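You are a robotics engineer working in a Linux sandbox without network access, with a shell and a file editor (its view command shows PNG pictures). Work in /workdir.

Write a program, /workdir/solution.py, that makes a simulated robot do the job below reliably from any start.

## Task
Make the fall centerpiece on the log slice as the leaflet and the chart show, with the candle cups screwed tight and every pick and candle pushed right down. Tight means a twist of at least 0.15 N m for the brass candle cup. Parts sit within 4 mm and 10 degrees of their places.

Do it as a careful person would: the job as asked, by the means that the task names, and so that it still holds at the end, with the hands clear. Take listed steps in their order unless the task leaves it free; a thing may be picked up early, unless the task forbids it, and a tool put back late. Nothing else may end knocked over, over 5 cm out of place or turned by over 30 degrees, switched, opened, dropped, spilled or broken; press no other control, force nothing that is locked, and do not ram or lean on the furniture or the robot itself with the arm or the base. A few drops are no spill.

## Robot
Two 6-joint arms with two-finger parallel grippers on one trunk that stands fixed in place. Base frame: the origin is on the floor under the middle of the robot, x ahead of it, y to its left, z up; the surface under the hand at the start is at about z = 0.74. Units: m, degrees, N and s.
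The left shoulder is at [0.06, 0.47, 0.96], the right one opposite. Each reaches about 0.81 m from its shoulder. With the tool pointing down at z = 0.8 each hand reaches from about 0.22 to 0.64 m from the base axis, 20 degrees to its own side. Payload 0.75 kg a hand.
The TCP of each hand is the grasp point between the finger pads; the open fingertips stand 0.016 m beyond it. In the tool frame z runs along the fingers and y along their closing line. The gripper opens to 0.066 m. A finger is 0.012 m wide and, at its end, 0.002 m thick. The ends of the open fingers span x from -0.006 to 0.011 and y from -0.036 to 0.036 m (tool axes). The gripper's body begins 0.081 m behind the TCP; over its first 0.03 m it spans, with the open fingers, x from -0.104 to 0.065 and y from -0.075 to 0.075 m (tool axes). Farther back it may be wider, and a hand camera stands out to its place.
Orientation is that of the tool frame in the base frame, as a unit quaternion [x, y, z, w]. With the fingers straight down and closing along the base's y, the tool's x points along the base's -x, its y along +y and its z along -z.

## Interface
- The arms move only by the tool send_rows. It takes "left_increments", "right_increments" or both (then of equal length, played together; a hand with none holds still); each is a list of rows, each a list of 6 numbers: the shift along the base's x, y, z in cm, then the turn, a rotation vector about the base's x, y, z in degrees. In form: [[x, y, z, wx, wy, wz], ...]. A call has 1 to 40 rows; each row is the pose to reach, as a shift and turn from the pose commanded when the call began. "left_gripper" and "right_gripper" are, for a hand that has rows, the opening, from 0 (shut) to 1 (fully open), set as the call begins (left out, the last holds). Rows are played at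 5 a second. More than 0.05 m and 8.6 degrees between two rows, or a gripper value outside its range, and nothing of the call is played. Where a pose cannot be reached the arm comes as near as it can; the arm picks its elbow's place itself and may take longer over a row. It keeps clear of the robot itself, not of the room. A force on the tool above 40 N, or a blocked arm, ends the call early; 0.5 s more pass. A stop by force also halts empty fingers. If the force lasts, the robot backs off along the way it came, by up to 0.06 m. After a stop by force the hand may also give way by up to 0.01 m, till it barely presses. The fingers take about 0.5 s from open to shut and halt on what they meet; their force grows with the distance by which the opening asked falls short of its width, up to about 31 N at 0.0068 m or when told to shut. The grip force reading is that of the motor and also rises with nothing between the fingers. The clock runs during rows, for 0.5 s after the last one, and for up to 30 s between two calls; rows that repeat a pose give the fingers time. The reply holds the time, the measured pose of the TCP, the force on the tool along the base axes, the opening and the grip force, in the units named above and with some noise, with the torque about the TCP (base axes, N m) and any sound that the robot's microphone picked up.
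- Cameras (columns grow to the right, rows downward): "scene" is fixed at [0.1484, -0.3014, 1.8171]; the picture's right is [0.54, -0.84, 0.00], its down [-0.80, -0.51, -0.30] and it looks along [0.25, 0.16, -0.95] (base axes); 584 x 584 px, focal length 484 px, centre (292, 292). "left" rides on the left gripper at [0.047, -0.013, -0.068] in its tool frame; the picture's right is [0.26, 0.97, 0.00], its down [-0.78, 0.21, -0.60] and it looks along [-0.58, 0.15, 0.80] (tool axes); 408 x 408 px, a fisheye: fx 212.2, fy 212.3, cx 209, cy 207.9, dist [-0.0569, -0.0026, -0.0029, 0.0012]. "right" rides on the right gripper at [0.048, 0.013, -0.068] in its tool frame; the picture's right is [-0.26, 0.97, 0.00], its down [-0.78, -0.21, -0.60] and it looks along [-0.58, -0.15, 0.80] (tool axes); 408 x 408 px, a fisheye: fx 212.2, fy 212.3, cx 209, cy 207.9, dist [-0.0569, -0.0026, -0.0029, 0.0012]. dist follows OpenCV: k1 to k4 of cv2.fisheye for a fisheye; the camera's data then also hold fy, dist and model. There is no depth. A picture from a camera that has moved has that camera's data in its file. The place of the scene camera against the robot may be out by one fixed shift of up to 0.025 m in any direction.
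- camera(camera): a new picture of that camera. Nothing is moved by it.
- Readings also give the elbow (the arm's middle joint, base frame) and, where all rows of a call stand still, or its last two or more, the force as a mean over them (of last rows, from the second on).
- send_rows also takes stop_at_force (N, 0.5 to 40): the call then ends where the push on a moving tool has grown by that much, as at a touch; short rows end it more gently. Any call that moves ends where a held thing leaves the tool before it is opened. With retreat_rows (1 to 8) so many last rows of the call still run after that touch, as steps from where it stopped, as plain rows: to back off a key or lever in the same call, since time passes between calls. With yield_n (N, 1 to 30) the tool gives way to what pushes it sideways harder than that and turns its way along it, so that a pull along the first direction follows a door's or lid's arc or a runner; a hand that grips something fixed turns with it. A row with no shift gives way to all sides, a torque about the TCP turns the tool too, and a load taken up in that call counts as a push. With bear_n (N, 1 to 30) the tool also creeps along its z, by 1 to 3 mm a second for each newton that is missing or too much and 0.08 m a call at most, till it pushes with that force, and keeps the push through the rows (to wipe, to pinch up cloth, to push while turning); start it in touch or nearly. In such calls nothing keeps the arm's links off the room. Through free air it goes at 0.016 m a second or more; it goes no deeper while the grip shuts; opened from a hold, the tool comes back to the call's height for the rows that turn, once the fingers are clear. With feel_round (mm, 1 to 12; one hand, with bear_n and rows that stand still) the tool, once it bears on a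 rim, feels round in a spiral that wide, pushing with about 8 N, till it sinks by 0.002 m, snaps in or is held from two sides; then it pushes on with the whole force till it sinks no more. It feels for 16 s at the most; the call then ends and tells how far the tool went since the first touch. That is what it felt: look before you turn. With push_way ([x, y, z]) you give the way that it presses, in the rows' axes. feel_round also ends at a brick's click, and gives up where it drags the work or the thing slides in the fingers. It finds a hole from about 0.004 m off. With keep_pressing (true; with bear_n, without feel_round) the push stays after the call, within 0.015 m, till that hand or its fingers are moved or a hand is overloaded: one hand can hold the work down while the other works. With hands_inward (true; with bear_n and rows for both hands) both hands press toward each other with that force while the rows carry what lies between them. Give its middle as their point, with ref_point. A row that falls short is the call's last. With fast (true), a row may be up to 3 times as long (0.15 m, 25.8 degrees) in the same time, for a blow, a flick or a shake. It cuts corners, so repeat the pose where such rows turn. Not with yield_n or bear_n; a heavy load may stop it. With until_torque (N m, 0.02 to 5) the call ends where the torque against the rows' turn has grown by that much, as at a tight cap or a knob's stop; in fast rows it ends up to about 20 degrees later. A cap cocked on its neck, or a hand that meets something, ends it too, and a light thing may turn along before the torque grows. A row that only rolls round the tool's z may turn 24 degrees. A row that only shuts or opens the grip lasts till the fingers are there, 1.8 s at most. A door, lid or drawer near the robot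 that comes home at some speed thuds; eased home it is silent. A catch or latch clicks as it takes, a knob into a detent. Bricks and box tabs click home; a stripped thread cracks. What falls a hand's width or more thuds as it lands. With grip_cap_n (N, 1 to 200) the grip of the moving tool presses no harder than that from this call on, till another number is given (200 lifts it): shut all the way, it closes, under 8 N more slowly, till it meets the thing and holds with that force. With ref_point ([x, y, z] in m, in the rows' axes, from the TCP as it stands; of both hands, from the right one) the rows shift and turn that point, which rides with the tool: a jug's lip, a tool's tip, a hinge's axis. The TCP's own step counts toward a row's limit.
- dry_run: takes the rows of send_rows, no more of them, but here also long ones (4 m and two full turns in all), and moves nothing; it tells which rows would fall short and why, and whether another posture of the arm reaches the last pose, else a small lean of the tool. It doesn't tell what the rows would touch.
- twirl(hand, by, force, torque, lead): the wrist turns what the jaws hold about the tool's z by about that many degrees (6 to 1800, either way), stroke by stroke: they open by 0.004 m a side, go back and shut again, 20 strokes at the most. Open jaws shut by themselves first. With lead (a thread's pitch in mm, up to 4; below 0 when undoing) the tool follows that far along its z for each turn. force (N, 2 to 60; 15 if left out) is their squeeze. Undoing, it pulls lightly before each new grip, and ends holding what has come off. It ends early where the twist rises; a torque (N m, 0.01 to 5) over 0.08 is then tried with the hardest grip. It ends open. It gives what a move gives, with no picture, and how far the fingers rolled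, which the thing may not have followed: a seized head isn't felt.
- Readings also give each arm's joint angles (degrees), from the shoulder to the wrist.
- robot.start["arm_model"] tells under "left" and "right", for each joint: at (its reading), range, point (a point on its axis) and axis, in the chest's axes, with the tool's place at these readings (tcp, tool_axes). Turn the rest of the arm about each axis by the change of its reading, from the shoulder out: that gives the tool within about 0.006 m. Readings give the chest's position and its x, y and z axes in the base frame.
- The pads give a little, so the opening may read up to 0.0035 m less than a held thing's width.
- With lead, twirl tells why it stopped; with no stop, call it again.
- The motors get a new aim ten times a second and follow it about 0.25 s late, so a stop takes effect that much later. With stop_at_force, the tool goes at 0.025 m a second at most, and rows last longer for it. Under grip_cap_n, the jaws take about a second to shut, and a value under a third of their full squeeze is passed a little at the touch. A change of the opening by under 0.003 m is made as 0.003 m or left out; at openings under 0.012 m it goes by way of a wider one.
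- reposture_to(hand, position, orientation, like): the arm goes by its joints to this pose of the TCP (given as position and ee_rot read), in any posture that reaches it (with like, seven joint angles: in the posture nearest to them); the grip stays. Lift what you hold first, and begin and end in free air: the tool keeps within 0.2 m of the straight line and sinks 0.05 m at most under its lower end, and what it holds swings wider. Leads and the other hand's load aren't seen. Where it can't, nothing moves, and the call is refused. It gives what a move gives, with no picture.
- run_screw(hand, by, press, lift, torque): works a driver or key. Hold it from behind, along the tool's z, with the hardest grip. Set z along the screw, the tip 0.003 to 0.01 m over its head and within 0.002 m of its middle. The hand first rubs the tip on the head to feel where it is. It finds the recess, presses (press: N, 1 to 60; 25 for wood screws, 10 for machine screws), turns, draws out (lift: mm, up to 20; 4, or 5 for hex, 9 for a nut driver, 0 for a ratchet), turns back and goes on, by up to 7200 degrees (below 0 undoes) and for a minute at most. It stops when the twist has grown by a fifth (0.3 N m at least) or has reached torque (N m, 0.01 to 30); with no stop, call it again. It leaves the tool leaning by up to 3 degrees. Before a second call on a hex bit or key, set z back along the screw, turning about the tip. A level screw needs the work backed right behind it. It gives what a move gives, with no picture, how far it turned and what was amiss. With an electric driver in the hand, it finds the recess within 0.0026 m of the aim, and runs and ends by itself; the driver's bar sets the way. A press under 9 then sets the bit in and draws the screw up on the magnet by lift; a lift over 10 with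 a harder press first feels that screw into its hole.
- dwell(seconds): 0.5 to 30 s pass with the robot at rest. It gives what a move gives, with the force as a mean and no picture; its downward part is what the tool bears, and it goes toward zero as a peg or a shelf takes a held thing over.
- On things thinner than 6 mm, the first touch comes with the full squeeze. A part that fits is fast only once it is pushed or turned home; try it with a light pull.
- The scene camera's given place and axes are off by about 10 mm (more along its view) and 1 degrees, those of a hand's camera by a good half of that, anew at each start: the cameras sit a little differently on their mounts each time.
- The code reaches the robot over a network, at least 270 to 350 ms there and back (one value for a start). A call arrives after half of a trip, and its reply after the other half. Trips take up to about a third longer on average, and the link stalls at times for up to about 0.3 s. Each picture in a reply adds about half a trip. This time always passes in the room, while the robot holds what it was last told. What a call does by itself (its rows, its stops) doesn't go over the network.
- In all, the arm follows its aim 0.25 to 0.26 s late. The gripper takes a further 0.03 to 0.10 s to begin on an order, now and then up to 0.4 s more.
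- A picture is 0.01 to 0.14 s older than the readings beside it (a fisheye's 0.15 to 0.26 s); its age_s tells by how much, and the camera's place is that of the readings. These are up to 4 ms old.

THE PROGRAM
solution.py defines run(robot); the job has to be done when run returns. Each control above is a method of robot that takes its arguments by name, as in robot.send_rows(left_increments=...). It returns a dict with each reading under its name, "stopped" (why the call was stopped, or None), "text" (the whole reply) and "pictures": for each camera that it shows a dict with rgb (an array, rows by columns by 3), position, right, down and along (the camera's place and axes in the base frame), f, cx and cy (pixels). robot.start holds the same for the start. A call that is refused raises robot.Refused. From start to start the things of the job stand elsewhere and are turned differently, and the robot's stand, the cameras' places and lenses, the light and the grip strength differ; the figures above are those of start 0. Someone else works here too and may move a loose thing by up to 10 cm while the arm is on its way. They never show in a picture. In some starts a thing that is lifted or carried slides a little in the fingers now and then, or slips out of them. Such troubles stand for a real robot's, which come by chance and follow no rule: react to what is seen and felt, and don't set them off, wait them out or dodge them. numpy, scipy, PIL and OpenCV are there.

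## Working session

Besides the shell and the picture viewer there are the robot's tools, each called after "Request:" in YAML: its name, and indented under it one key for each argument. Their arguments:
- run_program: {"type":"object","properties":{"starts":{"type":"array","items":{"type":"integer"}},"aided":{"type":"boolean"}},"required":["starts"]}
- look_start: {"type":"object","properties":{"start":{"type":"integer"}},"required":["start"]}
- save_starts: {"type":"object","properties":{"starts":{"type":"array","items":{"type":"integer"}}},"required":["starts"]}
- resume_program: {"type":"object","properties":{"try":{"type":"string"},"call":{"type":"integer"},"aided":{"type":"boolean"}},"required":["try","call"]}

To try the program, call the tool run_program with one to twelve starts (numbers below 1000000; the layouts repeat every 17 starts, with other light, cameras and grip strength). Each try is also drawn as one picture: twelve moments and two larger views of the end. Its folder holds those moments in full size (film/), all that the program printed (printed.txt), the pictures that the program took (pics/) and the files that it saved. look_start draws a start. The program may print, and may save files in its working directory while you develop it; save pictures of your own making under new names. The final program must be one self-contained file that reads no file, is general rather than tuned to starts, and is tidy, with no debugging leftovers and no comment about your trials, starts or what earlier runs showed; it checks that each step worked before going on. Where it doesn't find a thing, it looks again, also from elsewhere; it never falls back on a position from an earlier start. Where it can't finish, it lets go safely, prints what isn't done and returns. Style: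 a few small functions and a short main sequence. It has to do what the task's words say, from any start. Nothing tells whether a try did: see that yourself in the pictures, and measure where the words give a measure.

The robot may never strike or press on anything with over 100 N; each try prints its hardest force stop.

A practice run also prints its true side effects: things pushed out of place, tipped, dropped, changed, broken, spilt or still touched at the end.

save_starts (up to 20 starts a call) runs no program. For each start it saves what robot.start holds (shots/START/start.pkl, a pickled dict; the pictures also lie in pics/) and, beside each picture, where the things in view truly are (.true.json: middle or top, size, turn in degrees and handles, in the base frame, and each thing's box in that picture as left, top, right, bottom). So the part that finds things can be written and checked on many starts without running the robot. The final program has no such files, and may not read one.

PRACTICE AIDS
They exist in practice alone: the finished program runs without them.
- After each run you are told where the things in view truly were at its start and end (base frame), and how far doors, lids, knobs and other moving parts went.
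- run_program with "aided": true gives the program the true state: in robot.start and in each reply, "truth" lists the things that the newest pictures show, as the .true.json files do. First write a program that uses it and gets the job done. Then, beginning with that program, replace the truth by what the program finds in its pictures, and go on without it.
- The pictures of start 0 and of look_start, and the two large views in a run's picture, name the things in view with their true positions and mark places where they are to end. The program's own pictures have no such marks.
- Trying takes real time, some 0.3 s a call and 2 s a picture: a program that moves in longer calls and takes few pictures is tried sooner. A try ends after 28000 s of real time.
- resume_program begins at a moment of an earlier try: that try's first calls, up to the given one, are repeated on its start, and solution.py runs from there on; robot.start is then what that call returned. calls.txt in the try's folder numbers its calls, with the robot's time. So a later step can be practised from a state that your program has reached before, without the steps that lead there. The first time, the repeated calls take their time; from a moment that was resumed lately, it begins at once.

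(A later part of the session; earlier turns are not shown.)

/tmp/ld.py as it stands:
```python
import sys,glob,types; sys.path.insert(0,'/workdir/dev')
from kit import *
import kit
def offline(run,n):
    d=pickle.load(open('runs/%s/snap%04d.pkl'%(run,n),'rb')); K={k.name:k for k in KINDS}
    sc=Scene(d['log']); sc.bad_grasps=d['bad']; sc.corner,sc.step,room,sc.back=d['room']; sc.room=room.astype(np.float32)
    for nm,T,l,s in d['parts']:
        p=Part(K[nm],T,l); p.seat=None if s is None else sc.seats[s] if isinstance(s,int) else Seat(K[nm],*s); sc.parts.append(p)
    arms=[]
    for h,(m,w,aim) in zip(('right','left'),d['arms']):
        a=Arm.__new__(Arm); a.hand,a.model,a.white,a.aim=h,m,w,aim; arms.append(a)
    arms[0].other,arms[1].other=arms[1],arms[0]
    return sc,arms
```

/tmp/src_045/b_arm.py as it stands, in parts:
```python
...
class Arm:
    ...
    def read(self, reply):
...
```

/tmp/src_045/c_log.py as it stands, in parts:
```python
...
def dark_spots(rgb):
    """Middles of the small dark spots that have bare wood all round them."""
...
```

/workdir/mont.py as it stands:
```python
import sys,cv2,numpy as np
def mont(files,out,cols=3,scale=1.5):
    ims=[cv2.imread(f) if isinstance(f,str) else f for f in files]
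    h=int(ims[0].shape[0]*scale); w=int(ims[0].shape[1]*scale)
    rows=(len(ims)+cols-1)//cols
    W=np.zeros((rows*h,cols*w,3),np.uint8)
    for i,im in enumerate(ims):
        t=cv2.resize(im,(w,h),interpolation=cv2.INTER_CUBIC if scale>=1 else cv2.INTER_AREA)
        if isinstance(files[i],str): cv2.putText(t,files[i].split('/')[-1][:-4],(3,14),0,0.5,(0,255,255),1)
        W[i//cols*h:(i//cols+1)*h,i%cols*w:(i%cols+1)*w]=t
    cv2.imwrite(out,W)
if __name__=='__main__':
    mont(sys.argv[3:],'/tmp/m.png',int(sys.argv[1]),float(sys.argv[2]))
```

Request:
run_program:
  starts: [170,171,172,173,174,175,179,180,181,182,183,186]

```text
start 170: the program ran to its end; ended at 4077 s after 1760 calls; force stops 0; side effects: none; picture: runs/045_start170/film.png
truly, at the start (base frame, m): drilled log slice middle [0.369, -0.123, 0.76], turned -94.0 degrees; green hydrangea pick middle [0.4, -0.348, 0.783], turned -90.0 degrees; orange pumpkin pick middle [0.4, -0.42, 0.782], turned -43.0 degrees; red rose pick middle [0.398, -0.492, 0.777], turned 4.0 degrees; pine cone pick middle [0.327, -0.346, 0.787], turned 51.0 degrees; orange pumpkin pick middle [0.287, -0.5, 0.774], turned 1.0 degrees; white rose pick middle [0.33, -0.421, 0.777], turned 145.0 degrees; white rose pick middle [0.33, 0.098, 0.777], turned -168.0 degrees; orange pumpkin pick middle [0.508, 0.307, 0.774], turned 43.0 degrees; pine cone pick middle [0.4, 0.097, 0.787], turned -74.0 degrees; red rose pick middle [0.241, 0.294, 0.753], turned 104.0 degrees; orange pumpkin pick middle [0.328, 0.17, 0.782], turned 20.0 degrees; green hydrangea pick middle [0.4, 0.17, 0.783], turned 67.0 degrees; little chalk sign middle [0.471, 0.17, 0.782], turned -90.0 degrees; yellow taper candle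 middle [0.472, -0.42, 0.807], turned -90.0 degrees; yellow taper candle middle [0.472, 0.098, 0.807], turned -90.0 degrees
truly, at the end (base frame, m): drilled log slice middle [0.368, -0.122, 0.76], turned -94.0 degrees; green hydrangea pick middle [0.484, -0.157, 0.787], turned 177.0 degrees; orange pumpkin pick middle [0.454, -0.206, 0.786], turned -137.0 degrees; red rose pick middle [0.406, -0.233, 0.781], turned -86.0 degrees; pine cone pick middle [0.351, -0.241, 0.791], turned -42.0 degrees; orange pumpkin pick middle [0.299, -0.219, 0.786], turned -93.0 degrees; white rose pick middle [0.264, -0.179, 0.781], turned 151.0 degrees; white rose pick middle [0.273, -0.051, 0.781], turned -170.0 degrees; orange pumpkin pick middle [0.314, -0.016, 0.786], turned -51.0 degrees; pine cone pick middle [0.367, -0.002, 0.791], turned -146.0 degrees; red rose pick middle [0.419, -0.014, 0.781], turned -12.0 degrees; orange pumpkin pick middle [0.465, -0.051, 0.786], turned -104.0 degrees; green hydrangea pick middle [0.487, -0.1, 0.787], turned -118.0 degrees; little chalk sign middle [0.247, -0.114, 0.786], turned -94.0 degrees; yellow taper candle middle [0.344, -0.156, 0.844], turned 176.0 degrees; yellow taper candle middle [0.41, -0.125, 0.844], turned 162.0 degrees
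The centerpiece is done.

start 171: the program ran to its end; ended at 4640 s after 2139 calls; force stops 0; side effects: none; picture: runs/045_start171/film.png
truly, at the start (base frame, m): drilled log slice middle [0.487, -0.07, 0.76], turned -89.0 degrees; green hydrangea pick middle [0.55, -0.298, 0.783], turned -90.0 degrees; orange pumpkin pick middle [0.55, -0.37, 0.782], turned -43.0 degrees; red rose pick middle [0.592, -0.502, 0.753], turned -51.0 degrees; pine cone pick middle [0.347, -0.206, 0.762], turned 40.0 degrees; orange pumpkin pick middle [0.431, -0.479, 0.774], turned -178.0 degrees; white rose pick middle [0.48, -0.371, 0.777], turned 145.0 degrees; white rose pick middle [0.48, 0.148, 0.777], turned -168.0 degrees; orange pumpkin pick middle [0.54, 0.335, 0.774], turned -86.0 degrees; pine cone pick middle [0.55, 0.147, 0.787], turned -74.0 degrees; red rose pick middle [0.335, 0.288, 0.753], turned 139.0 degrees; orange pumpkin pick middle [0.478, 0.22, 0.782], turned 20.0 degrees; green hydrangea pick middle [0.55, 0.22, 0.783], turned 67.0 degrees; little chalk sign middle [0.621, 0.22, 0.782], turned -90.0 degrees; yellow taper candle middle [0.622, -0.37, 0.807], turned -90.0 degrees; yellow taper candle middle [0.622, 0.148, 0.807], turned -90.0 degrees
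truly, at the end (base frame, m): drilled log slice middle [0.483, -0.073, 0.76], turned -90.0 degrees; green hydrangea pick middle [0.599, -0.1, 0.787], turned 12.0 degrees; orange pumpkin pick middle [0.575, -0.15, 0.786], turned -53.0 degrees; red rose pick middle [0.532, -0.183, 0.781], turned -166.0 degrees; pine cone pick middle [0.474, -0.192, 0.791], turned 86.0 degrees; orange pumpkin pick middle [0.421, -0.176, 0.786], turned 92.0 degrees; white rose pick middle [0.38, -0.139, 0.781], turned 56.0 degrees; white rose pick middle [0.382, -0.008, 0.781], turned -132.0 degrees; orange pumpkin pick middle [0.421, 0.029, 0.786], turned -16.0 degrees; pine cone pick middle [0.475, 0.045, 0.791], turned -74.0 degrees; red rose pick middle [0.529, 0.038, 0.781], turned -128.0 degrees; orange pumpkin pick middle [0.574, 0.005, 0.786], turned 40.0 degrees; green hydrangea pick middle [0.599, -0.046, 0.787], turned -151.0 degrees; little chalk sign middle [0.363, -0.074, 0.785], turned -90.0 degrees; yellow taper candle middle [0.461, -0.109, 0.844], turned -180.0 degrees; yellow taper candle middle [0.525, -0.073, 0.844], turned -150.0 degrees
Looking again, as the arm was stopped on its way.
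Looking again, as the sign is not where it was.
The centerpiece is done.

start 172: the program ran to its end; ended at 5278 s after 2471 calls; force stops 0; side effects: none; picture: runs/045_start172/film.png
truly, at the start (base frame, m): drilled log slice middle [0.342, -0.114, 0.76], turned -84.0 degrees; green hydrangea pick middle [0.4, -0.348, 0.783], turned -90.0 degrees; orange pumpkin pick middle [0.4, -0.42, 0.782], turned -43.0 degrees; red rose pick middle [0.4, -0.569, 0.753], turned 159.0 degrees; pine cone pick middle [0.327, -0.346, 0.787], turned 51.0 degrees; orange pumpkin pick middle [0.25, -0.521, 0.757], turned -108.0 degrees; white rose pick middle [0.33, -0.421, 0.777], turned 145.0 degrees; white rose pick middle [0.33, 0.098, 0.777], turned -168.0 degrees; orange pumpkin pick middle [0.418, 0.319, 0.774], turned -148.0 degrees; pine cone pick middle [0.4, 0.097, 0.787], turned -74.0 degrees; red rose pick middle [0.23, 0.249, 0.753], turned 91.0 degrees; orange pumpkin pick middle [0.328, 0.17, 0.782], turned 20.0 degrees; green hydrangea pick middle [0.4, 0.17, 0.783], turned 67.0 degrees; little chalk sign middle [0.471, 0.17, 0.782], turned -90.0 degrees; yellow taper candle middle [0.472, -0.42, 0.807], turned -90.0 degrees; yellow taper candle middle [0.472, 0.098, 0.807], turned -90.0 degrees
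truly, at the end (base frame, m): drilled log slice middle [0.341, -0.111, 0.76], turned -84.0 degrees; green hydrangea pick middle [0.458, -0.127, 0.787], turned -173.0 degrees; orange pumpkin pick middle [0.44, -0.179, 0.786], turned -127.0 degrees; red rose pick middle [0.398, -0.218, 0.781], turned 95.0 degrees; pine cone pick middle [0.342, -0.231, 0.791], turned 112.0 degrees; orange pumpkin pick middle [0.288, -0.22, 0.786], turned -175.0 degrees; white rose pick middle [0.245, -0.186, 0.781], turned 62.0 degrees; white rose pick middle [0.234, -0.055, 0.781], turned -161.0 degrees; orange pumpkin pick middle [0.27, -0.015, 0.786], turned 127.0 degrees; pine cone pick middle [0.32, 0.008, 0.791], turned -119.0 degrees; red rose pick middle [0.375, 0.004, 0.781], turned -20.0 degrees; orange pumpkin pick middle [0.423, -0.025, 0.786], turned 55.0 degrees; green hydrangea pick middle [0.454, -0.073, 0.787], turned 112.0 degrees; little chalk sign middle [0.221, -0.123, 0.785], turned -85.0 degrees; yellow taper candle middle [0.323, -0.149, 0.844], turned -174.0 degrees; yellow taper candle middle [0.383, -0.107, 0.844], turned 166.0 degrees
Looking again, as the white rose did not stay in its place.
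The centerpiece is done.

start 173: the program ran to its end; ended at 4467 s after 2092 calls; force stops 0; side effects: none; picture: runs/045_start173/film.png
truly, at the start (base frame, m): drilled log slice middle [0.375, -0.057, 0.76], turned -90.0 degrees; green hydrangea pick middle [0.45, -0.298, 0.783], turned -90.0 degrees; orange pumpkin pick middle [0.45, -0.37, 0.782], turned -43.0 degrees; red rose pick middle [0.448, -0.442, 0.777], turned 4.0 degrees; pine cone pick middle [0.377, -0.296, 0.787], turned 51.0 degrees; orange pumpkin pick middle [0.375, -0.473, 0.774], turned 161.0 degrees; white rose pick middle [0.38, -0.371, 0.777], turned 145.0 degrees; white rose pick middle [0.38, 0.148, 0.777], turned -168.0 degrees; orange pumpkin pick middle [0.45, 0.292, 0.782], turned -121.0 degrees; pine cone pick middle [0.45, 0.147, 0.787], turned -74.0 degrees; red rose pick middle [0.313, 0.332, 0.753], turned -69.0 degrees; orange pumpkin pick middle [0.378, 0.22, 0.782], turned 20.0 degrees; green hydrangea pick middle [0.45, 0.22, 0.783], turned 67.0 degrees; little chalk sign middle [0.521, 0.22, 0.782], turned -90.0 degrees; yellow taper candle middle [0.522, -0.37, 0.807], turned -90.0 degrees; yellow taper candle middle [0.522, 0.148, 0.807], turned -90.0 degrees
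truly, at the end (base frame, m): drilled log slice middle [0.375, -0.057, 0.76], turned -91.0 degrees; green hydrangea pick middle [0.492, -0.086, 0.787], turned -70.0 degrees; orange pumpkin pick middle [0.464, -0.136, 0.786], turned -133.0 degrees; red rose pick middle [0.419, -0.166, 0.781], turned -84.0 degrees; pine cone pick middle [0.366, -0.176, 0.791], turned -41.0 degrees; orange pumpkin pick middle [0.312, -0.16, 0.786], turned 71.0 degrees; white rose pick middle [0.274, -0.12, 0.781], turned 174.0 degrees; white rose pick middle [0.275, 0.008, 0.781], turned -180.0 degrees; orange pumpkin pick middle [0.313, 0.046, 0.786], turned 149.0 degrees; pine cone pick middle [0.366, 0.061, 0.791], turned -127.0 degrees; red rose pick middle [0.422, 0.062, 0.785], turned -166.0 degrees; orange pumpkin pick middle [0.466, 0.018, 0.786], turned 85.0 degrees; green hydrangea pick middle [0.49, -0.032, 0.787], turned -110.0 degrees; little chalk sign middle [0.255, -0.056, 0.785], turned -90.0 degrees; yellow taper candle middle [0.353, -0.093, 0.844], turned 180.0 degrees; yellow taper candle middle [0.416, -0.058, 0.844], turned -70.0 degrees
The centerpiece is done.

start 174: the program ran to its end; ended at 4604 s after 2099 calls; force stops 0; side effects: none; picture: runs/045_start174/film.png
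truly, at the start (base frame, m): drilled log slice middle [0.459, -0.132, 0.76], turned -89.0 degrees; green hydrangea pick middle [0.55, -0.348, 0.783], turned -90.0 degrees; orange pumpkin pick middle [0.55, -0.42, 0.782], turned -43.0 degrees; red rose pick middle [0.59, -0.559, 0.753], turned -17.0 degrees; pine cone pick middle [0.477, -0.347, 0.787], turned 51.0 degrees; orange pumpkin pick middle [0.542, -0.583, 0.774], turned -23.0 degrees; white rose pick middle [0.479, -0.421, 0.777], turned 145.0 degrees; white rose pick middle [0.48, 0.098, 0.777], turned -168.0 degrees; orange pumpkin pick middle [0.596, 0.302, 0.774], turned 39.0 degrees; pine cone pick middle [0.55, 0.097, 0.787], turned -74.0 degrees; red rose pick middle [0.387, 0.231, 0.753], turned 152.0 degrees; orange pumpkin pick middle [0.429, 0.187, 0.757], turned -21.0 degrees; green hydrangea pick middle [0.55, 0.17, 0.783], turned 67.0 degrees; little chalk sign middle [0.621, 0.17, 0.782], turned -90.0 degrees; yellow taper candle middle [0.622, -0.42, 0.807], turned -90.0 degrees; yellow taper candle middle [0.622, 0.098, 0.807], turned -90.0 degrees
truly, at the end (base frame, m): drilled log slice middle [0.459, -0.133, 0.76], turned -89.0 degrees; green hydrangea pick middle [0.576, -0.159, 0.787], turned -50.0 degrees; orange pumpkin pick middle [0.552, -0.208, 0.786], turned -133.0 degrees; red rose pick middle [0.508, -0.24, 0.781], turned -81.0 degrees; pine cone pick middle [0.455, -0.254, 0.791], turned -39.0 degrees; orange pumpkin pick middle [0.4, -0.238, 0.786], turned -112.0 degrees; white rose pick middle [0.36, -0.201, 0.781], turned 137.0 degrees; white rose pick middle [0.356, -0.074, 0.781], turned 92.0 degrees; orange pumpkin pick middle [0.396, -0.032, 0.786], turned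 49.0 degrees; pine cone pick middle [0.448, -0.014, 0.791], turned -95.0 degrees; red rose pick middle [0.501, -0.02, 0.781], turned -40.0 degrees; orange pumpkin pick middle [0.55, -0.053, 0.786], turned 143.0 degrees; green hydrangea pick middle [0.574, -0.102, 0.787], turned 163.0 degrees; little chalk sign middle [0.339, -0.136, 0.785], turned -89.0 degrees; yellow taper candle middle [0.439, -0.17, 0.844], turned -179.0 degrees; yellow taper candle middle [0.502, -0.132, 0.844], turned 151.0 degrees
The centerpiece is done.

start 175: the program ran to its end; ended at 3971 s after 1794 calls; force stops 0; side effects: none; picture: runs/045_start175/film.png
truly, at the start (base frame, m): drilled log slice middle [0.376, -0.015, 0.76], turned -96.0 degrees; green hydrangea pick middle [0.4, -0.248, 0.783], turned -90.0 degrees; orange pumpkin pick middle [0.4, -0.32, 0.782], turned -43.0 degrees; red rose pick middle [0.398, -0.392, 0.777], turned 4.0 degrees; pine cone pick middle [0.327, -0.246, 0.787], turned 51.0 degrees; orange pumpkin pick middle [0.303, -0.455, 0.774], turned 121.0 degrees; white rose pick middle [0.33, -0.321, 0.777], turned 145.0 degrees; white rose pick middle [0.33, 0.198, 0.777], turned -168.0 degrees; orange pumpkin pick middle [0.4, 0.342, 0.782], turned -121.0 degrees; pine cone pick middle [0.4, 0.197, 0.787], turned -74.0 degrees; red rose pick middle [0.207, 0.388, 0.753], turned 47.0 degrees; orange pumpkin pick middle [0.328, 0.27, 0.782], turned 20.0 degrees; green hydrangea pick middle [0.4, 0.27, 0.783], turned 67.0 degrees; little chalk sign middle [0.471, 0.27, 0.782], turned -90.0 degrees; yellow taper candle middle [0.472, -0.32, 0.807], turned -90.0 degrees; yellow taper candle middle [0.472, 0.198, 0.807],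 turned -90.0 degrees
truly, at the end (base frame, m): drilled log slice middle [0.376, -0.016, 0.76], turned -96.0 degrees; green hydrangea pick middle [0.489, -0.055, 0.787], turned 175.0 degrees; orange pumpkin pick middle [0.459, -0.101, 0.786], turned -139.0 degrees; red rose pick middle [0.41, -0.129, 0.781], turned -81.0 degrees; pine cone pick middle [0.356, -0.133, 0.791], turned -45.0 degrees; orange pumpkin pick middle [0.304, -0.111, 0.786], turned 24.0 degrees; white rose pick middle [0.271, -0.07, 0.781], turned 130.0 degrees; white rose pick middle [0.284, 0.058, 0.781], turned 166.0 degrees; orange pumpkin pick middle [0.325, 0.092, 0.786], turned 163.0 degrees; pine cone pick middle [0.38, 0.104, 0.791], turned -120.0 degrees; red rose pick middle [0.435, 0.091, 0.781], turned -149.0 degrees; orange pumpkin pick middle [0.475, 0.053, 0.786], turned -45.0 degrees; green hydrangea pick middle [0.494, -0.001, 0.787], turned -68.0 degrees; little chalk sign middle [0.257, -0.004, 0.785], turned -94.0 degrees; yellow taper candle middle [0.352, -0.05, 0.844], turned 167.0 degrees; yellow taper candle middle [0.418, -0.02, 0.844], turned -101.0 degrees
The centerpiece is done.

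start 179: the program ran to its end; ended at 5925 s after 2885 calls; force stops 0; side effects: cp cone1 on the floor; picture: runs/045_start179/film.png
truly, at the start (base frame, m): drilled log slice middle [0.491, -0.022, 0.76], turned -94.0 degrees; green hydrangea pick middle [0.55, -0.248, 0.783], turned -90.0 degrees; orange pumpkin pick middle [0.55, -0.32, 0.782], turned -43.0 degrees; red rose pick middle [0.607, -0.454, 0.753], turned -93.0 degrees; pine cone pick middle [0.477, -0.247, 0.787], turned 51.0 degrees; orange pumpkin pick middle [0.439, -0.405, 0.774], turned -39.0 degrees; white rose pick middle [0.479, -0.321, 0.777], turned 145.0 degrees; white rose pick middle [0.48, 0.198, 0.777], turned -168.0 degrees; orange pumpkin pick middle [0.606, 0.424, 0.774], turned 160.0 degrees; pine cone pick middle [0.551, 0.197, 0.787], turned -74.0 degrees; red rose pick middle [0.4, 0.378, 0.753], turned 57.0 degrees; orange pumpkin pick middle [0.478, 0.27, 0.782], turned 20.0 degrees; green hydrangea pick middle [0.55, 0.27, 0.783], turned 67.0 degrees; little chalk sign middle [0.621, 0.27, 0.782], turned -90.0 degrees; yellow taper candle middle [0.622, -0.32, 0.807], turned -90.0 degrees; yellow taper candle middle [0.622, 0.198, 0.807], turned -90.0 degrees
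truly, at the end (base frame, m): drilled log slice middle [0.489, -0.022, 0.76], turned -94.0 degrees; green hydrangea pick middle [0.604, -0.059, 0.787], turned -26.0 degrees; orange pumpkin pick middle [0.575, -0.105, 0.786], turned -57.0 degrees; red rose pick middle [0.528, -0.137, 0.781], turned 87.0 degrees; pine cone pick middle [0.183, -1.076, 0.024], turned -166.0 degrees; orange pumpkin pick middle [0.42, -0.12, 0.786], turned -133.0 degrees; white rose pick middle [0.385, -0.079, 0.781], turned 163.0 degrees; white rose pick middle [0.394, 0.049, 0.781], turned 171.0 degrees; orange pumpkin pick middle [0.434, 0.085, 0.786], turned 66.0 degrees; pine cone pick middle [0.472, -0.14, 0.791], turned -132.0 degrees; red rose pick middle [0.54, 0.084, 0.781], turned 19.0 degrees; orange pumpkin pick middle [0.586, 0.051, 0.786], turned -69.0 degrees; green hydrangea pick middle [0.607, -0.003, 0.787], turned 85.0 degrees; little chalk sign middle [0.369, -0.014, 0.786], turned -94.0 degrees; yellow taper candle middle [0.622, -0.32, 0.807], turned -90.0 degrees; yellow taper candle middle [0.622, 0.198, 0.807], turned -90.0 degrees
Looking again, as the red rose is not where it was.
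Looking again, as the pine cone does not go into its place.
Looking again, as a pine cone is not to be seen.
Looking again, as a pine cone is not to be seen.
Looking again, as a pine cone is not to be seen.
Looking again, as a pine cone is not to be seen.
Looking again, as a pine cone is not to be seen.
Looking again, as a pine cone is not to be seen.
Looking again, as a pine cone is not to be seen.
Looking again, as a pine cone is not to be seen.
Looking again, as a pine cone is not to be seen.
Looking again, as a pine cone is not to be seen.
Stopped, as a pine cone could not be put in its place.
Not done: pine cone, candle, candle, candle.

start 180: the program ran to its end; ended at 5144 s after 2239 calls; force stops 0; side effects: none; picture: runs/045_start180/film.png
truly, at the start (base frame, m): drilled log slice middle [0.484, -0.074, 0.76], turned -89.0 degrees; green hydrangea pick middle [0.55, -0.298, 0.783], turned -90.0 degrees; orange pumpkin pick middle [0.55, -0.37, 0.782], turned -43.0 degrees; red rose pick middle [0.622, -0.535, 0.753], turned 64.0 degrees; pine cone pick middle [0.43, -0.235, 0.769], turned 124.0 degrees; orange pumpkin pick middle [0.463, -0.475, 0.774], turned -105.0 degrees; white rose pick middle [0.479, -0.371, 0.777], turned 145.0 degrees; white rose pick middle [0.48, 0.148, 0.777], turned -168.0 degrees; orange pumpkin pick middle [0.559, 0.326, 0.774], turned -152.0 degrees; pine cone pick middle [0.551, 0.147, 0.787], turned -74.0 degrees; red rose pick middle [0.476, 0.293, 0.777], turned -27.0 degrees; orange pumpkin pick middle [0.478, 0.22, 0.782], turned 20.0 degrees; green hydrangea pick middle [0.55, 0.22, 0.783], turned 67.0 degrees; little chalk sign middle [0.621, 0.22, 0.782], turned -90.0 degrees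; yellow taper candle middle [0.622, -0.37, 0.807], turned -90.0 degrees; yellow taper candle middle [0.622, 0.148, 0.807], turned -90.0 degrees
truly, at the end (base frame, m): drilled log slice middle [0.477, -0.08, 0.76], turned -89.0 degrees; green hydrangea pick middle [0.596, -0.106, 0.787], turned 70.0 degrees; orange pumpkin pick middle [0.57, -0.157, 0.786], turned 44.0 degrees; red rose pick middle [0.524, -0.189, 0.781], turned -21.0 degrees; pine cone pick middle [0.472, -0.201, 0.791], turned 56.0 degrees; orange pumpkin pick middle [0.418, -0.184, 0.786], turned 164.0 degrees; white rose pick middle [0.377, -0.148, 0.781], turned 68.0 degrees; white rose pick middle [0.373, -0.016, 0.781], turned -106.0 degrees; orange pumpkin pick middle [0.413, 0.023, 0.786], turned 119.0 degrees; pine cone pick middle [0.466, 0.039, 0.791], turned -65.0 degrees; red rose pick middle [0.521, 0.033, 0.781], turned -115.0 degrees; orange pumpkin pick middle [0.567, -0.002, 0.786], turned -92.0 degrees; green hydrangea pick middle [0.591, -0.049, 0.787], turned -92.0 degrees; little chalk sign middle [0.357, -0.083, 0.785], turned -90.0 degrees; yellow taper candle middle [0.457, -0.116, 0.844], turned 180.0 degrees; yellow taper candle middle [0.519, -0.079, 0.844], turned -160.0 degrees
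Looking again, as the pine cone does not go into its place.
The centerpiece is done.

start 181: the program ran to its end; ended at 4462 s after 1957 calls; force stops 0; side effects: none; picture: runs/045_start181/film.png
truly, at the start (base frame, m): drilled log slice middle [0.382, -0.08, 0.76], turned -89.0 degrees; green hydrangea pick middle [0.45, -0.298, 0.783], turned -90.0 degrees; orange pumpkin pick middle [0.45, -0.37, 0.782], turned -43.0 degrees; red rose pick middle [0.445, -0.522, 0.753], turned 68.0 degrees; pine cone pick middle [0.377, -0.296, 0.787], turned 51.0 degrees; orange pumpkin pick middle [0.324, -0.459, 0.757], turned 16.0 degrees; white rose pick middle [0.38, -0.371, 0.777], turned 145.0 degrees; white rose pick middle [0.38, 0.148, 0.777], turned -168.0 degrees; orange pumpkin pick middle [0.467, 0.346, 0.774], turned -37.0 degrees; pine cone pick middle [0.45, 0.147, 0.787], turned -74.0 degrees; red rose pick middle [0.284, 0.369, 0.753], turned -5.0 degrees; orange pumpkin pick middle [0.337, 0.236, 0.774], turned -112.0 degrees; green hydrangea pick middle [0.45, 0.22, 0.783], turned 67.0 degrees; little chalk sign middle [0.521, 0.22, 0.782], turned -90.0 degrees; yellow taper candle middle [0.522, -0.37, 0.807], turned -90.0 degrees; yellow taper candle middle [0.522, 0.148, 0.807], turned -90.0 degrees
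truly, at the end (base frame, m): drilled log slice middle [0.383, -0.082, 0.76], turned -89.0 degrees; green hydrangea pick middle [0.501, -0.107, 0.787], turned 179.0 degrees; orange pumpkin pick middle [0.476, -0.157, 0.786], turned -132.0 degrees; red rose pick middle [0.429, -0.192, 0.781], turned -21.0 degrees; pine cone pick middle [0.375, -0.202, 0.791], turned 13.0 degrees; orange pumpkin pick middle [0.323, -0.186, 0.786], turned -50.0 degrees; white rose pick middle [0.284, -0.148, 0.781], turned 167.0 degrees; white rose pick middle [0.281, -0.023, 0.781], turned 106.0 degrees; orange pumpkin pick middle [0.319, 0.02, 0.786], turned -124.0 degrees; pine cone pick middle [0.373, 0.036, 0.791], turned -71.0 degrees; red rose pick middle [0.425, 0.031, 0.781], turned -63.0 degrees; orange pumpkin pick middle [0.474, -0.003, 0.786], turned 39.0 degrees; green hydrangea pick middle [0.497, -0.054, 0.787], turned -90.0 degrees; little chalk sign middle [0.263, -0.085, 0.785], turned -88.0 degrees; yellow taper candle middle [0.362, -0.119, 0.844], turned -177.0 degrees; yellow taper candle middle [0.425, -0.082, 0.844], turned -87.0 degrees
The centerpiece is done.

start 182: the program ran to its end; ended at 3458 s after 1748 calls; force stops 0; side effects: none; picture: runs/045_start182/film.png
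truly, at the start (base frame, m): drilled log slice middle [0.486, -0.033, 0.76], turned -96.0 degrees; green hydrangea pick middle [0.55, -0.248, 0.783], turned -90.0 degrees; orange pumpkin pick middle [0.55, -0.32, 0.782], turned -43.0 degrees; red rose pick middle [0.586, -0.451, 0.753], turned -117.0 degrees; pine cone pick middle [0.477, -0.247, 0.787], turned 51.0 degrees; orange pumpkin pick middle [0.478, -0.392, 0.782], turned 98.0 degrees; white rose pick middle [0.479, -0.321, 0.777], turned 145.0 degrees; white rose pick middle [0.48, 0.198, 0.777], turned -168.0 degrees; orange pumpkin pick middle [0.554, 0.401, 0.774], turned -114.0 degrees; pine cone pick middle [0.551, 0.197, 0.787], turned -74.0 degrees; red rose pick middle [0.459, 0.398, 0.754], turned 156.0 degrees; orange pumpkin pick middle [0.478, 0.27, 0.782], turned 20.0 degrees; green hydrangea pick middle [0.55, 0.27, 0.783], turned 67.0 degrees; little chalk sign middle [0.621, 0.27, 0.782], turned -90.0 degrees; yellow taper candle middle [0.622, -0.32, 0.807], turned -90.0 degrees; yellow taper candle middle [0.622, 0.198, 0.807], turned -90.0 degrees
truly, at the end (base frame, m): drilled log slice middle [0.484, -0.032, 0.76], turned -96.0 degrees; green hydrangea pick middle [0.55, -0.248, 0.783], turned -90.0 degrees; orange pumpkin pick middle [0.567, -0.12, 0.786], turned -51.0 degrees; red rose pick middle [0.586, -0.451, 0.753], turned -117.0 degrees; pine cone pick middle [0.477, -0.247, 0.787], turned 51.0 degrees; orange pumpkin pick middle [0.412, -0.127, 0.786], turned 1.0 degrees; white rose pick middle [0.479, -0.321, 0.777], turned 145.0 degrees; white rose pick middle [0.48, 0.198, 0.777], turned -168.0 degrees; orange pumpkin pick middle [0.666, 0.403, 0.763], turned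 -136.0 degrees; pine cone pick middle [0.551, 0.197, 0.787], turned -74.0 degrees; red rose pick middle [0.459, 0.398, 0.754], turned 156.0 degrees; orange pumpkin pick middle [0.583, 0.034, 0.786], turned 34.0 degrees; green hydrangea pick middle [0.55, 0.27, 0.783], turned 67.0 degrees; little chalk sign middle [0.365, -0.019, 0.785], turned -95.0 degrees; yellow taper candle middle [0.622, -0.32, 0.807], turned -90.0 degrees; yellow taper candle middle [0.622, 0.198, 0.807], turned -90.0 degrees
Looking again, as the pumpkin is not where it was.
Looking again, as a pumpkin is not to be seen.
Looking again, as the pumpkin is not where it was.
Looking again, as a pumpkin is not to be seen.
Looking again, as a pumpkin is not to be seen.
Looking again, as a pumpkin is not to be seen.
Looking again, as a pumpkin is not to be seen.
Looking again, as the pumpkin is not where it was.
Looking again, as a pumpkin is not to be seen.
Looking again, as the pumpkin is not where it was.
Stopped, as a pumpkin could not be put in its place.
Not done: pumpkin, red rose, red rose, white rose, white rose, hydrangea, hydrangea, pine cone, pine cone, candle, candle, candle.

start 183: the program ran to its end; ended at 4677 s after 2096 calls; force stops 0; side effects: none; picture: runs/045_start183/film.png
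truly, at the start (base frame, m): drilled log slice middle [0.436, -0.186, 0.76], turned -89.0 degrees; green hydrangea pick middle [0.5, -0.398, 0.783], turned -90.0 degrees; orange pumpkin pick middle [0.5, -0.47, 0.782], turned -43.0 degrees; red rose pick middle [0.512, -0.668, 0.753], turned -135.0 degrees; pine cone pick middle [0.427, -0.397, 0.787], turned 51.0 degrees; orange pumpkin pick middle [0.408, -0.578, 0.774], turned -62.0 degrees; white rose pick middle [0.429, -0.471, 0.777], turned 145.0 degrees; white rose pick middle [0.43, 0.048, 0.777], turned -168.0 degrees; orange pumpkin pick middle [0.548, 0.245, 0.774], turned -20.0 degrees; pine cone pick middle [0.5, 0.047, 0.787], turned -74.0 degrees; red rose pick middle [0.36, 0.27, 0.753], turned -154.0 degrees; orange pumpkin pick middle [0.428, 0.12, 0.782], turned 20.0 degrees; green hydrangea pick middle [0.5, 0.12, 0.783], turned 67.0 degrees; little chalk sign middle [0.571, 0.12, 0.782], turned -90.0 degrees; yellow taper candle middle [0.572, -0.47, 0.807], turned -90.0 degrees; yellow taper candle middle [0.572, 0.048, 0.807], turned -90.0 degrees
truly, at the end (base frame, m): drilled log slice middle [0.435, -0.184, 0.76], turned -88.0 degrees; green hydrangea pick middle [0.551, -0.205, 0.787], turned -176.0 degrees; orange pumpkin pick middle [0.528, -0.258, 0.786], turned -131.0 degrees; red rose pick middle [0.488, -0.294, 0.781], turned 128.0 degrees; pine cone pick middle [0.431, -0.304, 0.791], turned -34.0 degrees; orange pumpkin pick middle [0.377, -0.289, 0.786], turned -147.0 degrees; white rose pick middle [0.336, -0.251, 0.781], turned 169.0 degrees; white rose pick middle [0.329, -0.124, 0.781], turned -6.0 degrees; orange pumpkin pick middle [0.369, -0.085, 0.786], turned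 -30.0 degrees; pine cone pick middle [0.421, -0.065, 0.791], turned -20.0 degrees; red rose pick middle [0.477, -0.072, 0.781], turned 146.0 degrees; orange pumpkin pick middle [0.524, -0.103, 0.786], turned -67.0 degrees; green hydrangea pick middle [0.552, -0.152, 0.787], turned 48.0 degrees; little chalk sign middle [0.315, -0.189, 0.785], turned -88.0 degrees; yellow taper candle middle [0.415, -0.221, 0.844], turned -178.0 degrees; yellow taper candle middle [0.477, -0.183, 0.844], turned -177.0 degrees
The centerpiece is done.

start 186: the program ran to its end; ended at 56 s after 28 calls; force stops 0; side effects: none; picture: runs/045_start186/film.png
truly, at the start (base frame, m): drilled log slice middle [0.457, -0.07, 0.76], turned -85.0 degrees; green hydrangea pick middle [0.5, -0.298, 0.783], turned -90.0 degrees; orange pumpkin pick middle [0.5, -0.37, 0.782], turned -43.0 degrees; red rose pick middle [0.498, -0.442, 0.777], turned 4.0 degrees; pine cone pick middle [0.427, -0.297, 0.787], turned 51.0 degrees; orange pumpkin pick middle [0.404, -0.483, 0.774], turned 128.0 degrees; white rose pick middle [0.429, -0.371, 0.777], turned 145.0 degrees; white rose pick middle [0.43, 0.148, 0.777], turned -168.0 degrees; orange pumpkin pick middle [0.511, 0.356, 0.757], turned 159.0 degrees; pine cone pick middle [0.501, 0.147, 0.787], turned -74.0 degrees; red rose pick middle [0.401, 0.338, 0.753], turned 90.0 degrees; orange pumpkin pick middle [0.428, 0.22, 0.782], turned 20.0 degrees; green hydrangea pick middle [0.5, 0.22, 0.783], turned 67.0 degrees; little chalk sign middle [0.571, 0.22, 0.782], turned -90.0 degrees; yellow taper candle middle [0.572, -0.37, 0.807], turned -90.0 degrees; yellow taper candle middle [0.572, 0.148, 0.807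], turned -90.0 degrees
truly, at the end (base frame, m): drilled log slice middle [0.457, -0.07, 0.76], turned -85.0 degrees; green hydrangea pick middle [0.5, -0.298, 0.783], turned -90.0 degrees; orange pumpkin pick middle [0.5, -0.37, 0.782], turned -43.0 degrees; red rose pick middle [0.498, -0.442, 0.777], turned 4.0 degrees; pine cone pick middle [0.427, -0.297, 0.787], turned 51.0 degrees; orange pumpkin pick middle [0.404, -0.483, 0.774], turned 128.0 degrees; white rose pick middle [0.429, -0.371, 0.777], turned 145.0 degrees; white rose pick middle [0.43, 0.148, 0.777], turned -168.0 degrees; orange pumpkin pick middle [0.511, 0.356, 0.757], turned 159.0 degrees; pine cone pick middle [0.501, 0.147, 0.787], turned -74.0 degrees; red rose pick middle [0.401, 0.338, 0.753], turned 90.0 degrees; orange pumpkin pick middle [0.428, 0.22, 0.782], turned 20.0 degrees; green hydrangea pick middle [0.5, 0.22, 0.783], turned 67.0 degrees; little chalk sign middle [0.571, 0.22, 0.782], turned -90.0 degrees; yellow taper candle middle [0.572, -0.37, 0.807], turned -90.0 degrees; yellow taper candle middle [0.572, 0.148, 0.807], turned -90.0 degrees
Stopped, as the log slice is not to be seen.
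Not done: candle cup, candle cup, candle cup, sign, pumpkin, pumpkin, pumpkin, pumpkin, red rose, red rose, white rose, white rose, hydrangea, hydrangea, pine cone, pine cone, candle, candle, candle.
```

```bash
cd /workdir; ls runs/045_start186 runs/045_start186/pics | head -50; python3 mont.py 4 1 $(ls runs/045_start186/pics/*right.png | head -8)
```

```text
runs/045_start186:
calls.txt
film
film.png
pics
printed.txt
solution.py

runs/045_start186/pics:
000_left.json
000_left.png
000_right.json
000_right.png
000_scene.json
000_scene.png
004_right.json
004_right.png
006_right.json
006_right.png
009_right.json
009_right.png
011_right.json
011_right.png
014_right.json
014_right.png
016_right.json
016_right.png
019_right.json
019_right.png
021_right.json
021_right.png
024_right.json
024_right.png
026_right.json
026_right.png
029_right.json
029_right.png
031_right.json
031_right.png
034_right.json
034_right.png
```

View /tmp/m.png

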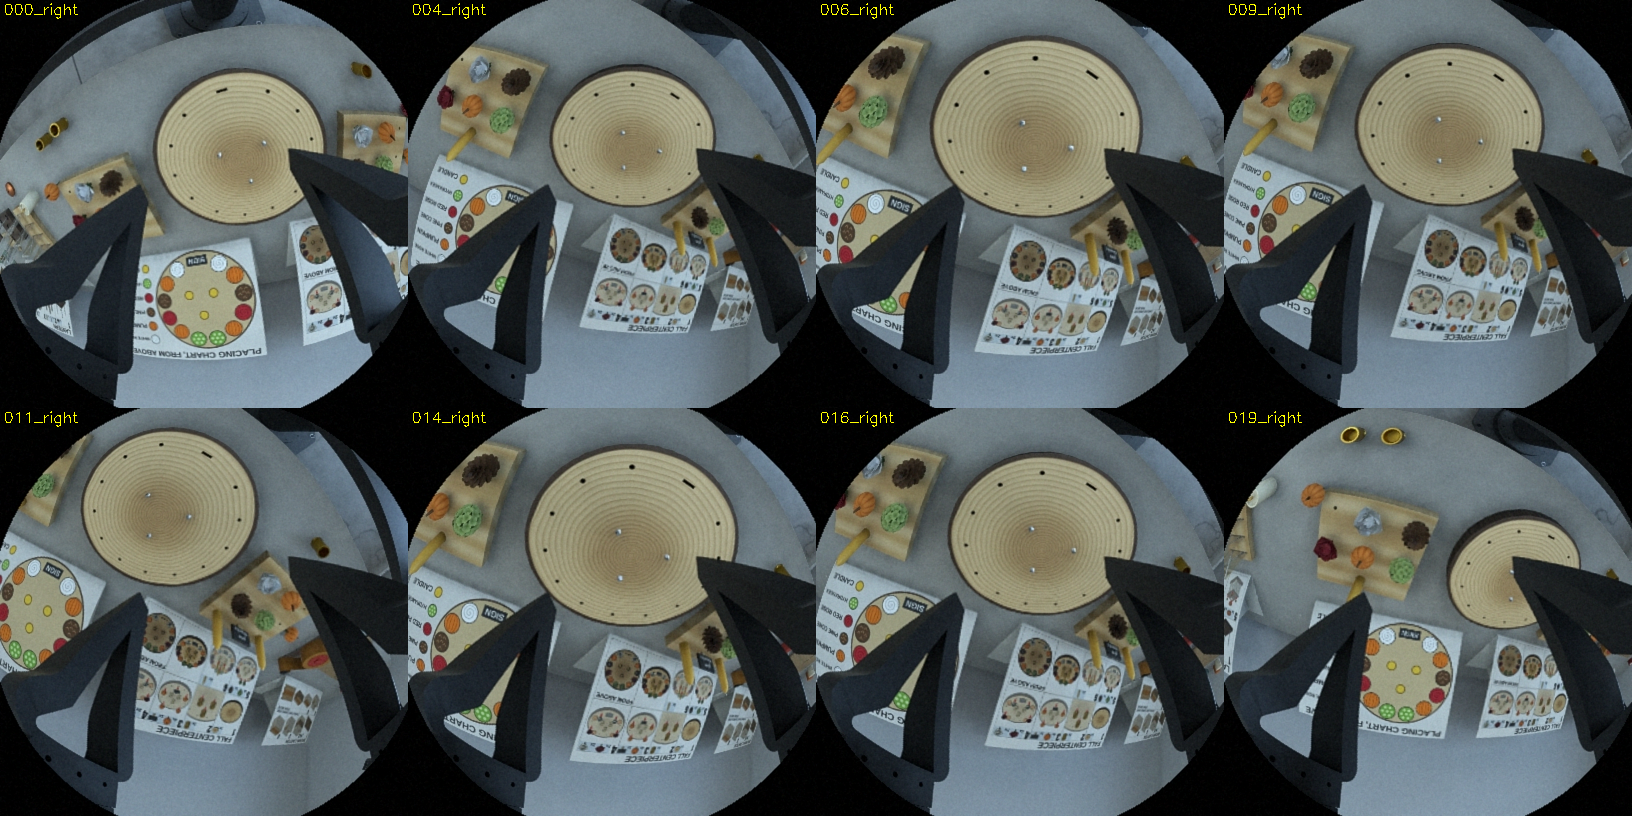

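```bash
cd /workdir && cat > /tmp/t7.py <<'EOF'
exec(open('/tmp/ld.py').read())
import json
for f in sorted(glob.glob('runs/045_start186/pics/0*_right.png'))[1:]:
    rgb=cv2.imread(f)[...,::-1]; s=dark_spots(rgb)
    c=rgb[40:300].reshape(-1,3)+1.0; g=np.median(c[(c.max(1)<1.35*c.min(1))&(c.mean(1)>70)],0)
    s2=dark_spots(np.clip(rgb*(g.mean()/g),0,255))
    print(f[-13:],len(s),len(s2),g,rgb[60,200])
print(open('runs/045_start186/calls.txt').read()[:300])
EOF
python3 /tmp/t7.py; cat runs/045_start186/pics/004_right.json | head -c 700
```

```text
004_right.png 13 19 [113. 125. 124.] [ 96 107 112]
006_right.png 10 4 [136. 139. 124.] [161 158 129]
009_right.png 13 17 [117. 126. 120.] [165 166 137]
011_right.png 12 19 [119. 127. 122.] [154 150 120]
014_right.png 10 4 [134. 136. 122.] [166 163 137]
016_right.png 9 17 [116. 125. 120.] [160 159 132]
019_right.png 9 12 [113. 126. 127.] [116 131 138]
021_right.png 12 4 [142. 145. 129.] [176 174 143]
024_right.png 11 17 [115. 122. 117.] [154 153 127]
026_right.png 7 12 [114. 126. 126.] [103 116 119]
029_right.png 12 9 [139. 143. 130.] [173 173 142]
031_right.png 13 17 [115. 124. 119.] [160 160 129]
034_right.png 10 14 [133. 137. 127.] [155 149 120]
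1 3.7 s send_rows
2 7.3 s send_rows
3 7.6 s camera
4 10.8 s send_rows
5 11.1 s camera
6 13.9 s send_rows
7 14.2 s camera
8 17.6 s send_rows
9 17.9 s camera
10 21.4 s send_rows
11 21.6 s camera
12 24.3 s send_rows
13 24.6 s camera
14 28.3 s send_rows
15 28.6 s camera
16 32.6 s send_rows
17 33.0 s cam
{"position": [0.2996, -0.2082, 1.0861], "right": [-0.5365, 0.8424, 0.0498], "down": [0.6028, 0.3414, 0.7212], "along": [0.5905, 0.4169, -0.691], "f": 212.2, "cx": 209.0, "cy": 207.9, "fy": 212.3, "dist": [-0.0569, -0.0026, -0.0029, 0.0012], "model": "fisheye", "age_s": 0.184}
```

```bash
cd /workdir && diff /tmp/src_040/g_plan.py src/g_plan.py; diff /tmp/src_040/d_parts.py src/d_parts.py; diff /tmp/src_040/h_handle.py src/h_handle.py | head -30; ls runs/045_start182/pics | wc -l; cat /tmp/endc.py
```

```text
79a80
>     bracket = block(-38, (-30, -10, 10, 30), -83)
81c82
<     return np.vstack([finger_points(opening) for opening in openings] + [rail, cameras, mount, wrist])
---
>     return np.vstack([finger_points(opening) for opening in openings] + [rail, cameras, mount, bracket, wrist])
144,145c145,148
<     point = part.centre + [0.004 * (part.centre[0] < 0.21), 0, 0.003 * kind.is_pick]
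<     poses = [pose(point, hand_turn(first + heading, lean) @ slant)
---
>     point = part.centre + [0.004 * (part.centre[0] < 0.21), 0, kind.grip_above]
>     point[2] = max(point[2], apply(part.T, kind.body)[:, 2].min() + 0.02)
>     slides = (0, -0.004, 0.0065, 0.016) if part.fallen_cup else (0,)  # it may lie against something
>     poses = [pose(point + slide * part.axis * [1, 1, 0], hand_turn(first + heading, lean) @ slant) for slide in slides
152c155,156
<         costs[i] += (20 if kind.is_pick else 600) * hold[1, 2] ** 2
---
>         askew = min(hold[1, 2] ** 2, 1.02 - hold[1, 2] ** 2 if part.fallen_cup else 1)
>         costs[i] += (20 if kind.is_pick else 600) * askew + 6 * (opening_for(kind, hold) > 55) + 250 * norm(T[:3, 3] - point)
171c175
<     return [inverse(pose([0, 0, -0.003 * kind.is_pick], rot_z(spin) @ rot_y(-np.radians(lean)) @ slant))
---
>     return [inverse(pose([0, 0, -kind.grip_above], rot_z(spin) @ rot_y(-np.radians(lean)) @ slant))
2c2
< # A part's frame lies where it is gripped; its z points to the end that goes into the hole.
---
> # A part's frame lies about where it is gripped; its z points to the end that goes into the hole.
25a26
>         self.grip_above = {"sign": 0.014}.get(name, 0.003 * self.is_pick)
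38c39,40
< CANDLE = Kind("candle", 3, "gold", solid((-29, 1.5), (-15, 9.5), (50, 9.5)), 79, 25, solid((20, 9.7), (79, 9.7)), "brass")
---
> CANDLE = Kind("candle", 3, "gold", solid((-40, 1), (-15, 9.5), (50, 9.5)), 79, 25, solid((20, 9.7), (79, 9.7)), "brass")
> CANDLE_END = solid((50, 12), (79, 12))  # hidden where it stands in a hole
59a62,65
> 
>     @property
>     def fallen_cup(self):
>         return self.kind is CUP and self.tilt > 50
48c48
<     hidden = solid((50, 12), (79, 12)) if kind is CANDLE else None
---
>     hidden = CANDLE_END if kind is CANDLE else None
158a159,169
> def take_fallen(scene, arms, cup):
>     """Takes up a cup that lies or stands on its head, aslant if it can, so that it can be set down more upright."""
>     options = [(cost + np.interp(angle(T[:3, 2], cup.axis), (42, 52, 132, 142), (0, 30, 30, 60)), arm, T)
>                for arm in arms for cost, T in grasps(scene, arm, cup)]
>     if not options:
>         raise Trouble("a fallen candle cup is out of reach")
>     _, arm, grasp = min(options, key=lambda option: option[0])
>     note("fallen", arm.hand, _, cup.tilt, grasp[:3, 2] @ cup.axis)
>     take(scene, arm, cup, grasp)
> 
> 
160c171,172
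<     """Leaves a held part on a free spot of the table, on its foot if the hold allows."""
---
>     """Leaves a held part on a free spot of the table, on its foot if the hold allows.
>     If not, a cup is laid so that the next grip can stand it up."""
163,165c175,178
<     arm, body = part.arm, apply(part.hold, part.kind.body)
<     upright = align(part.hold[:3, 2], UP + 1e-6) if part.hold[2, 2] > 0.7 else np.eye(3)
<     height = TABLE_Z + max((body @ upright[2]).max(), 0.02)
---
>     arm, axis, body = part.arm, part.hold[:3, 2], apply(part.hold, part.kind.body)
>     laid = part.kind is CUP and 52 < angle(axis, UP) < 142
>     down = unit(UP - axis[2] * axis) if laid else axis if angle(axis, UP) <= 52 else UP
>     height = TABLE_Z + max((body @ down).max(), 0.02)
884
import sys; sys.path.insert(0,"/workdir")
import sys,glob,cv2,numpy as np
from mont import mont
ims=[]
for d in sorted(glob.glob('runs/%s_start*'%sys.argv[1])):
    f=sorted(glob.glob(d+'/film/11_*'))[0]
    im=cv2.imread(f)
    hsv=cv2.cvtColor(im,cv2.COLOR_BGR2HSV)
    # crop round the log
    c=im[150:290,280:420].copy()
    c=cv2.resize(c,(390,390),interpolation=cv2.INTER_CUBIC)
    cv2.putText(c,d.split('start')[1],(3,16),0,0.6,(0,255,255),1)
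    ims.append(c)
mont(ims,'/tmp/m.png',4,1)
```

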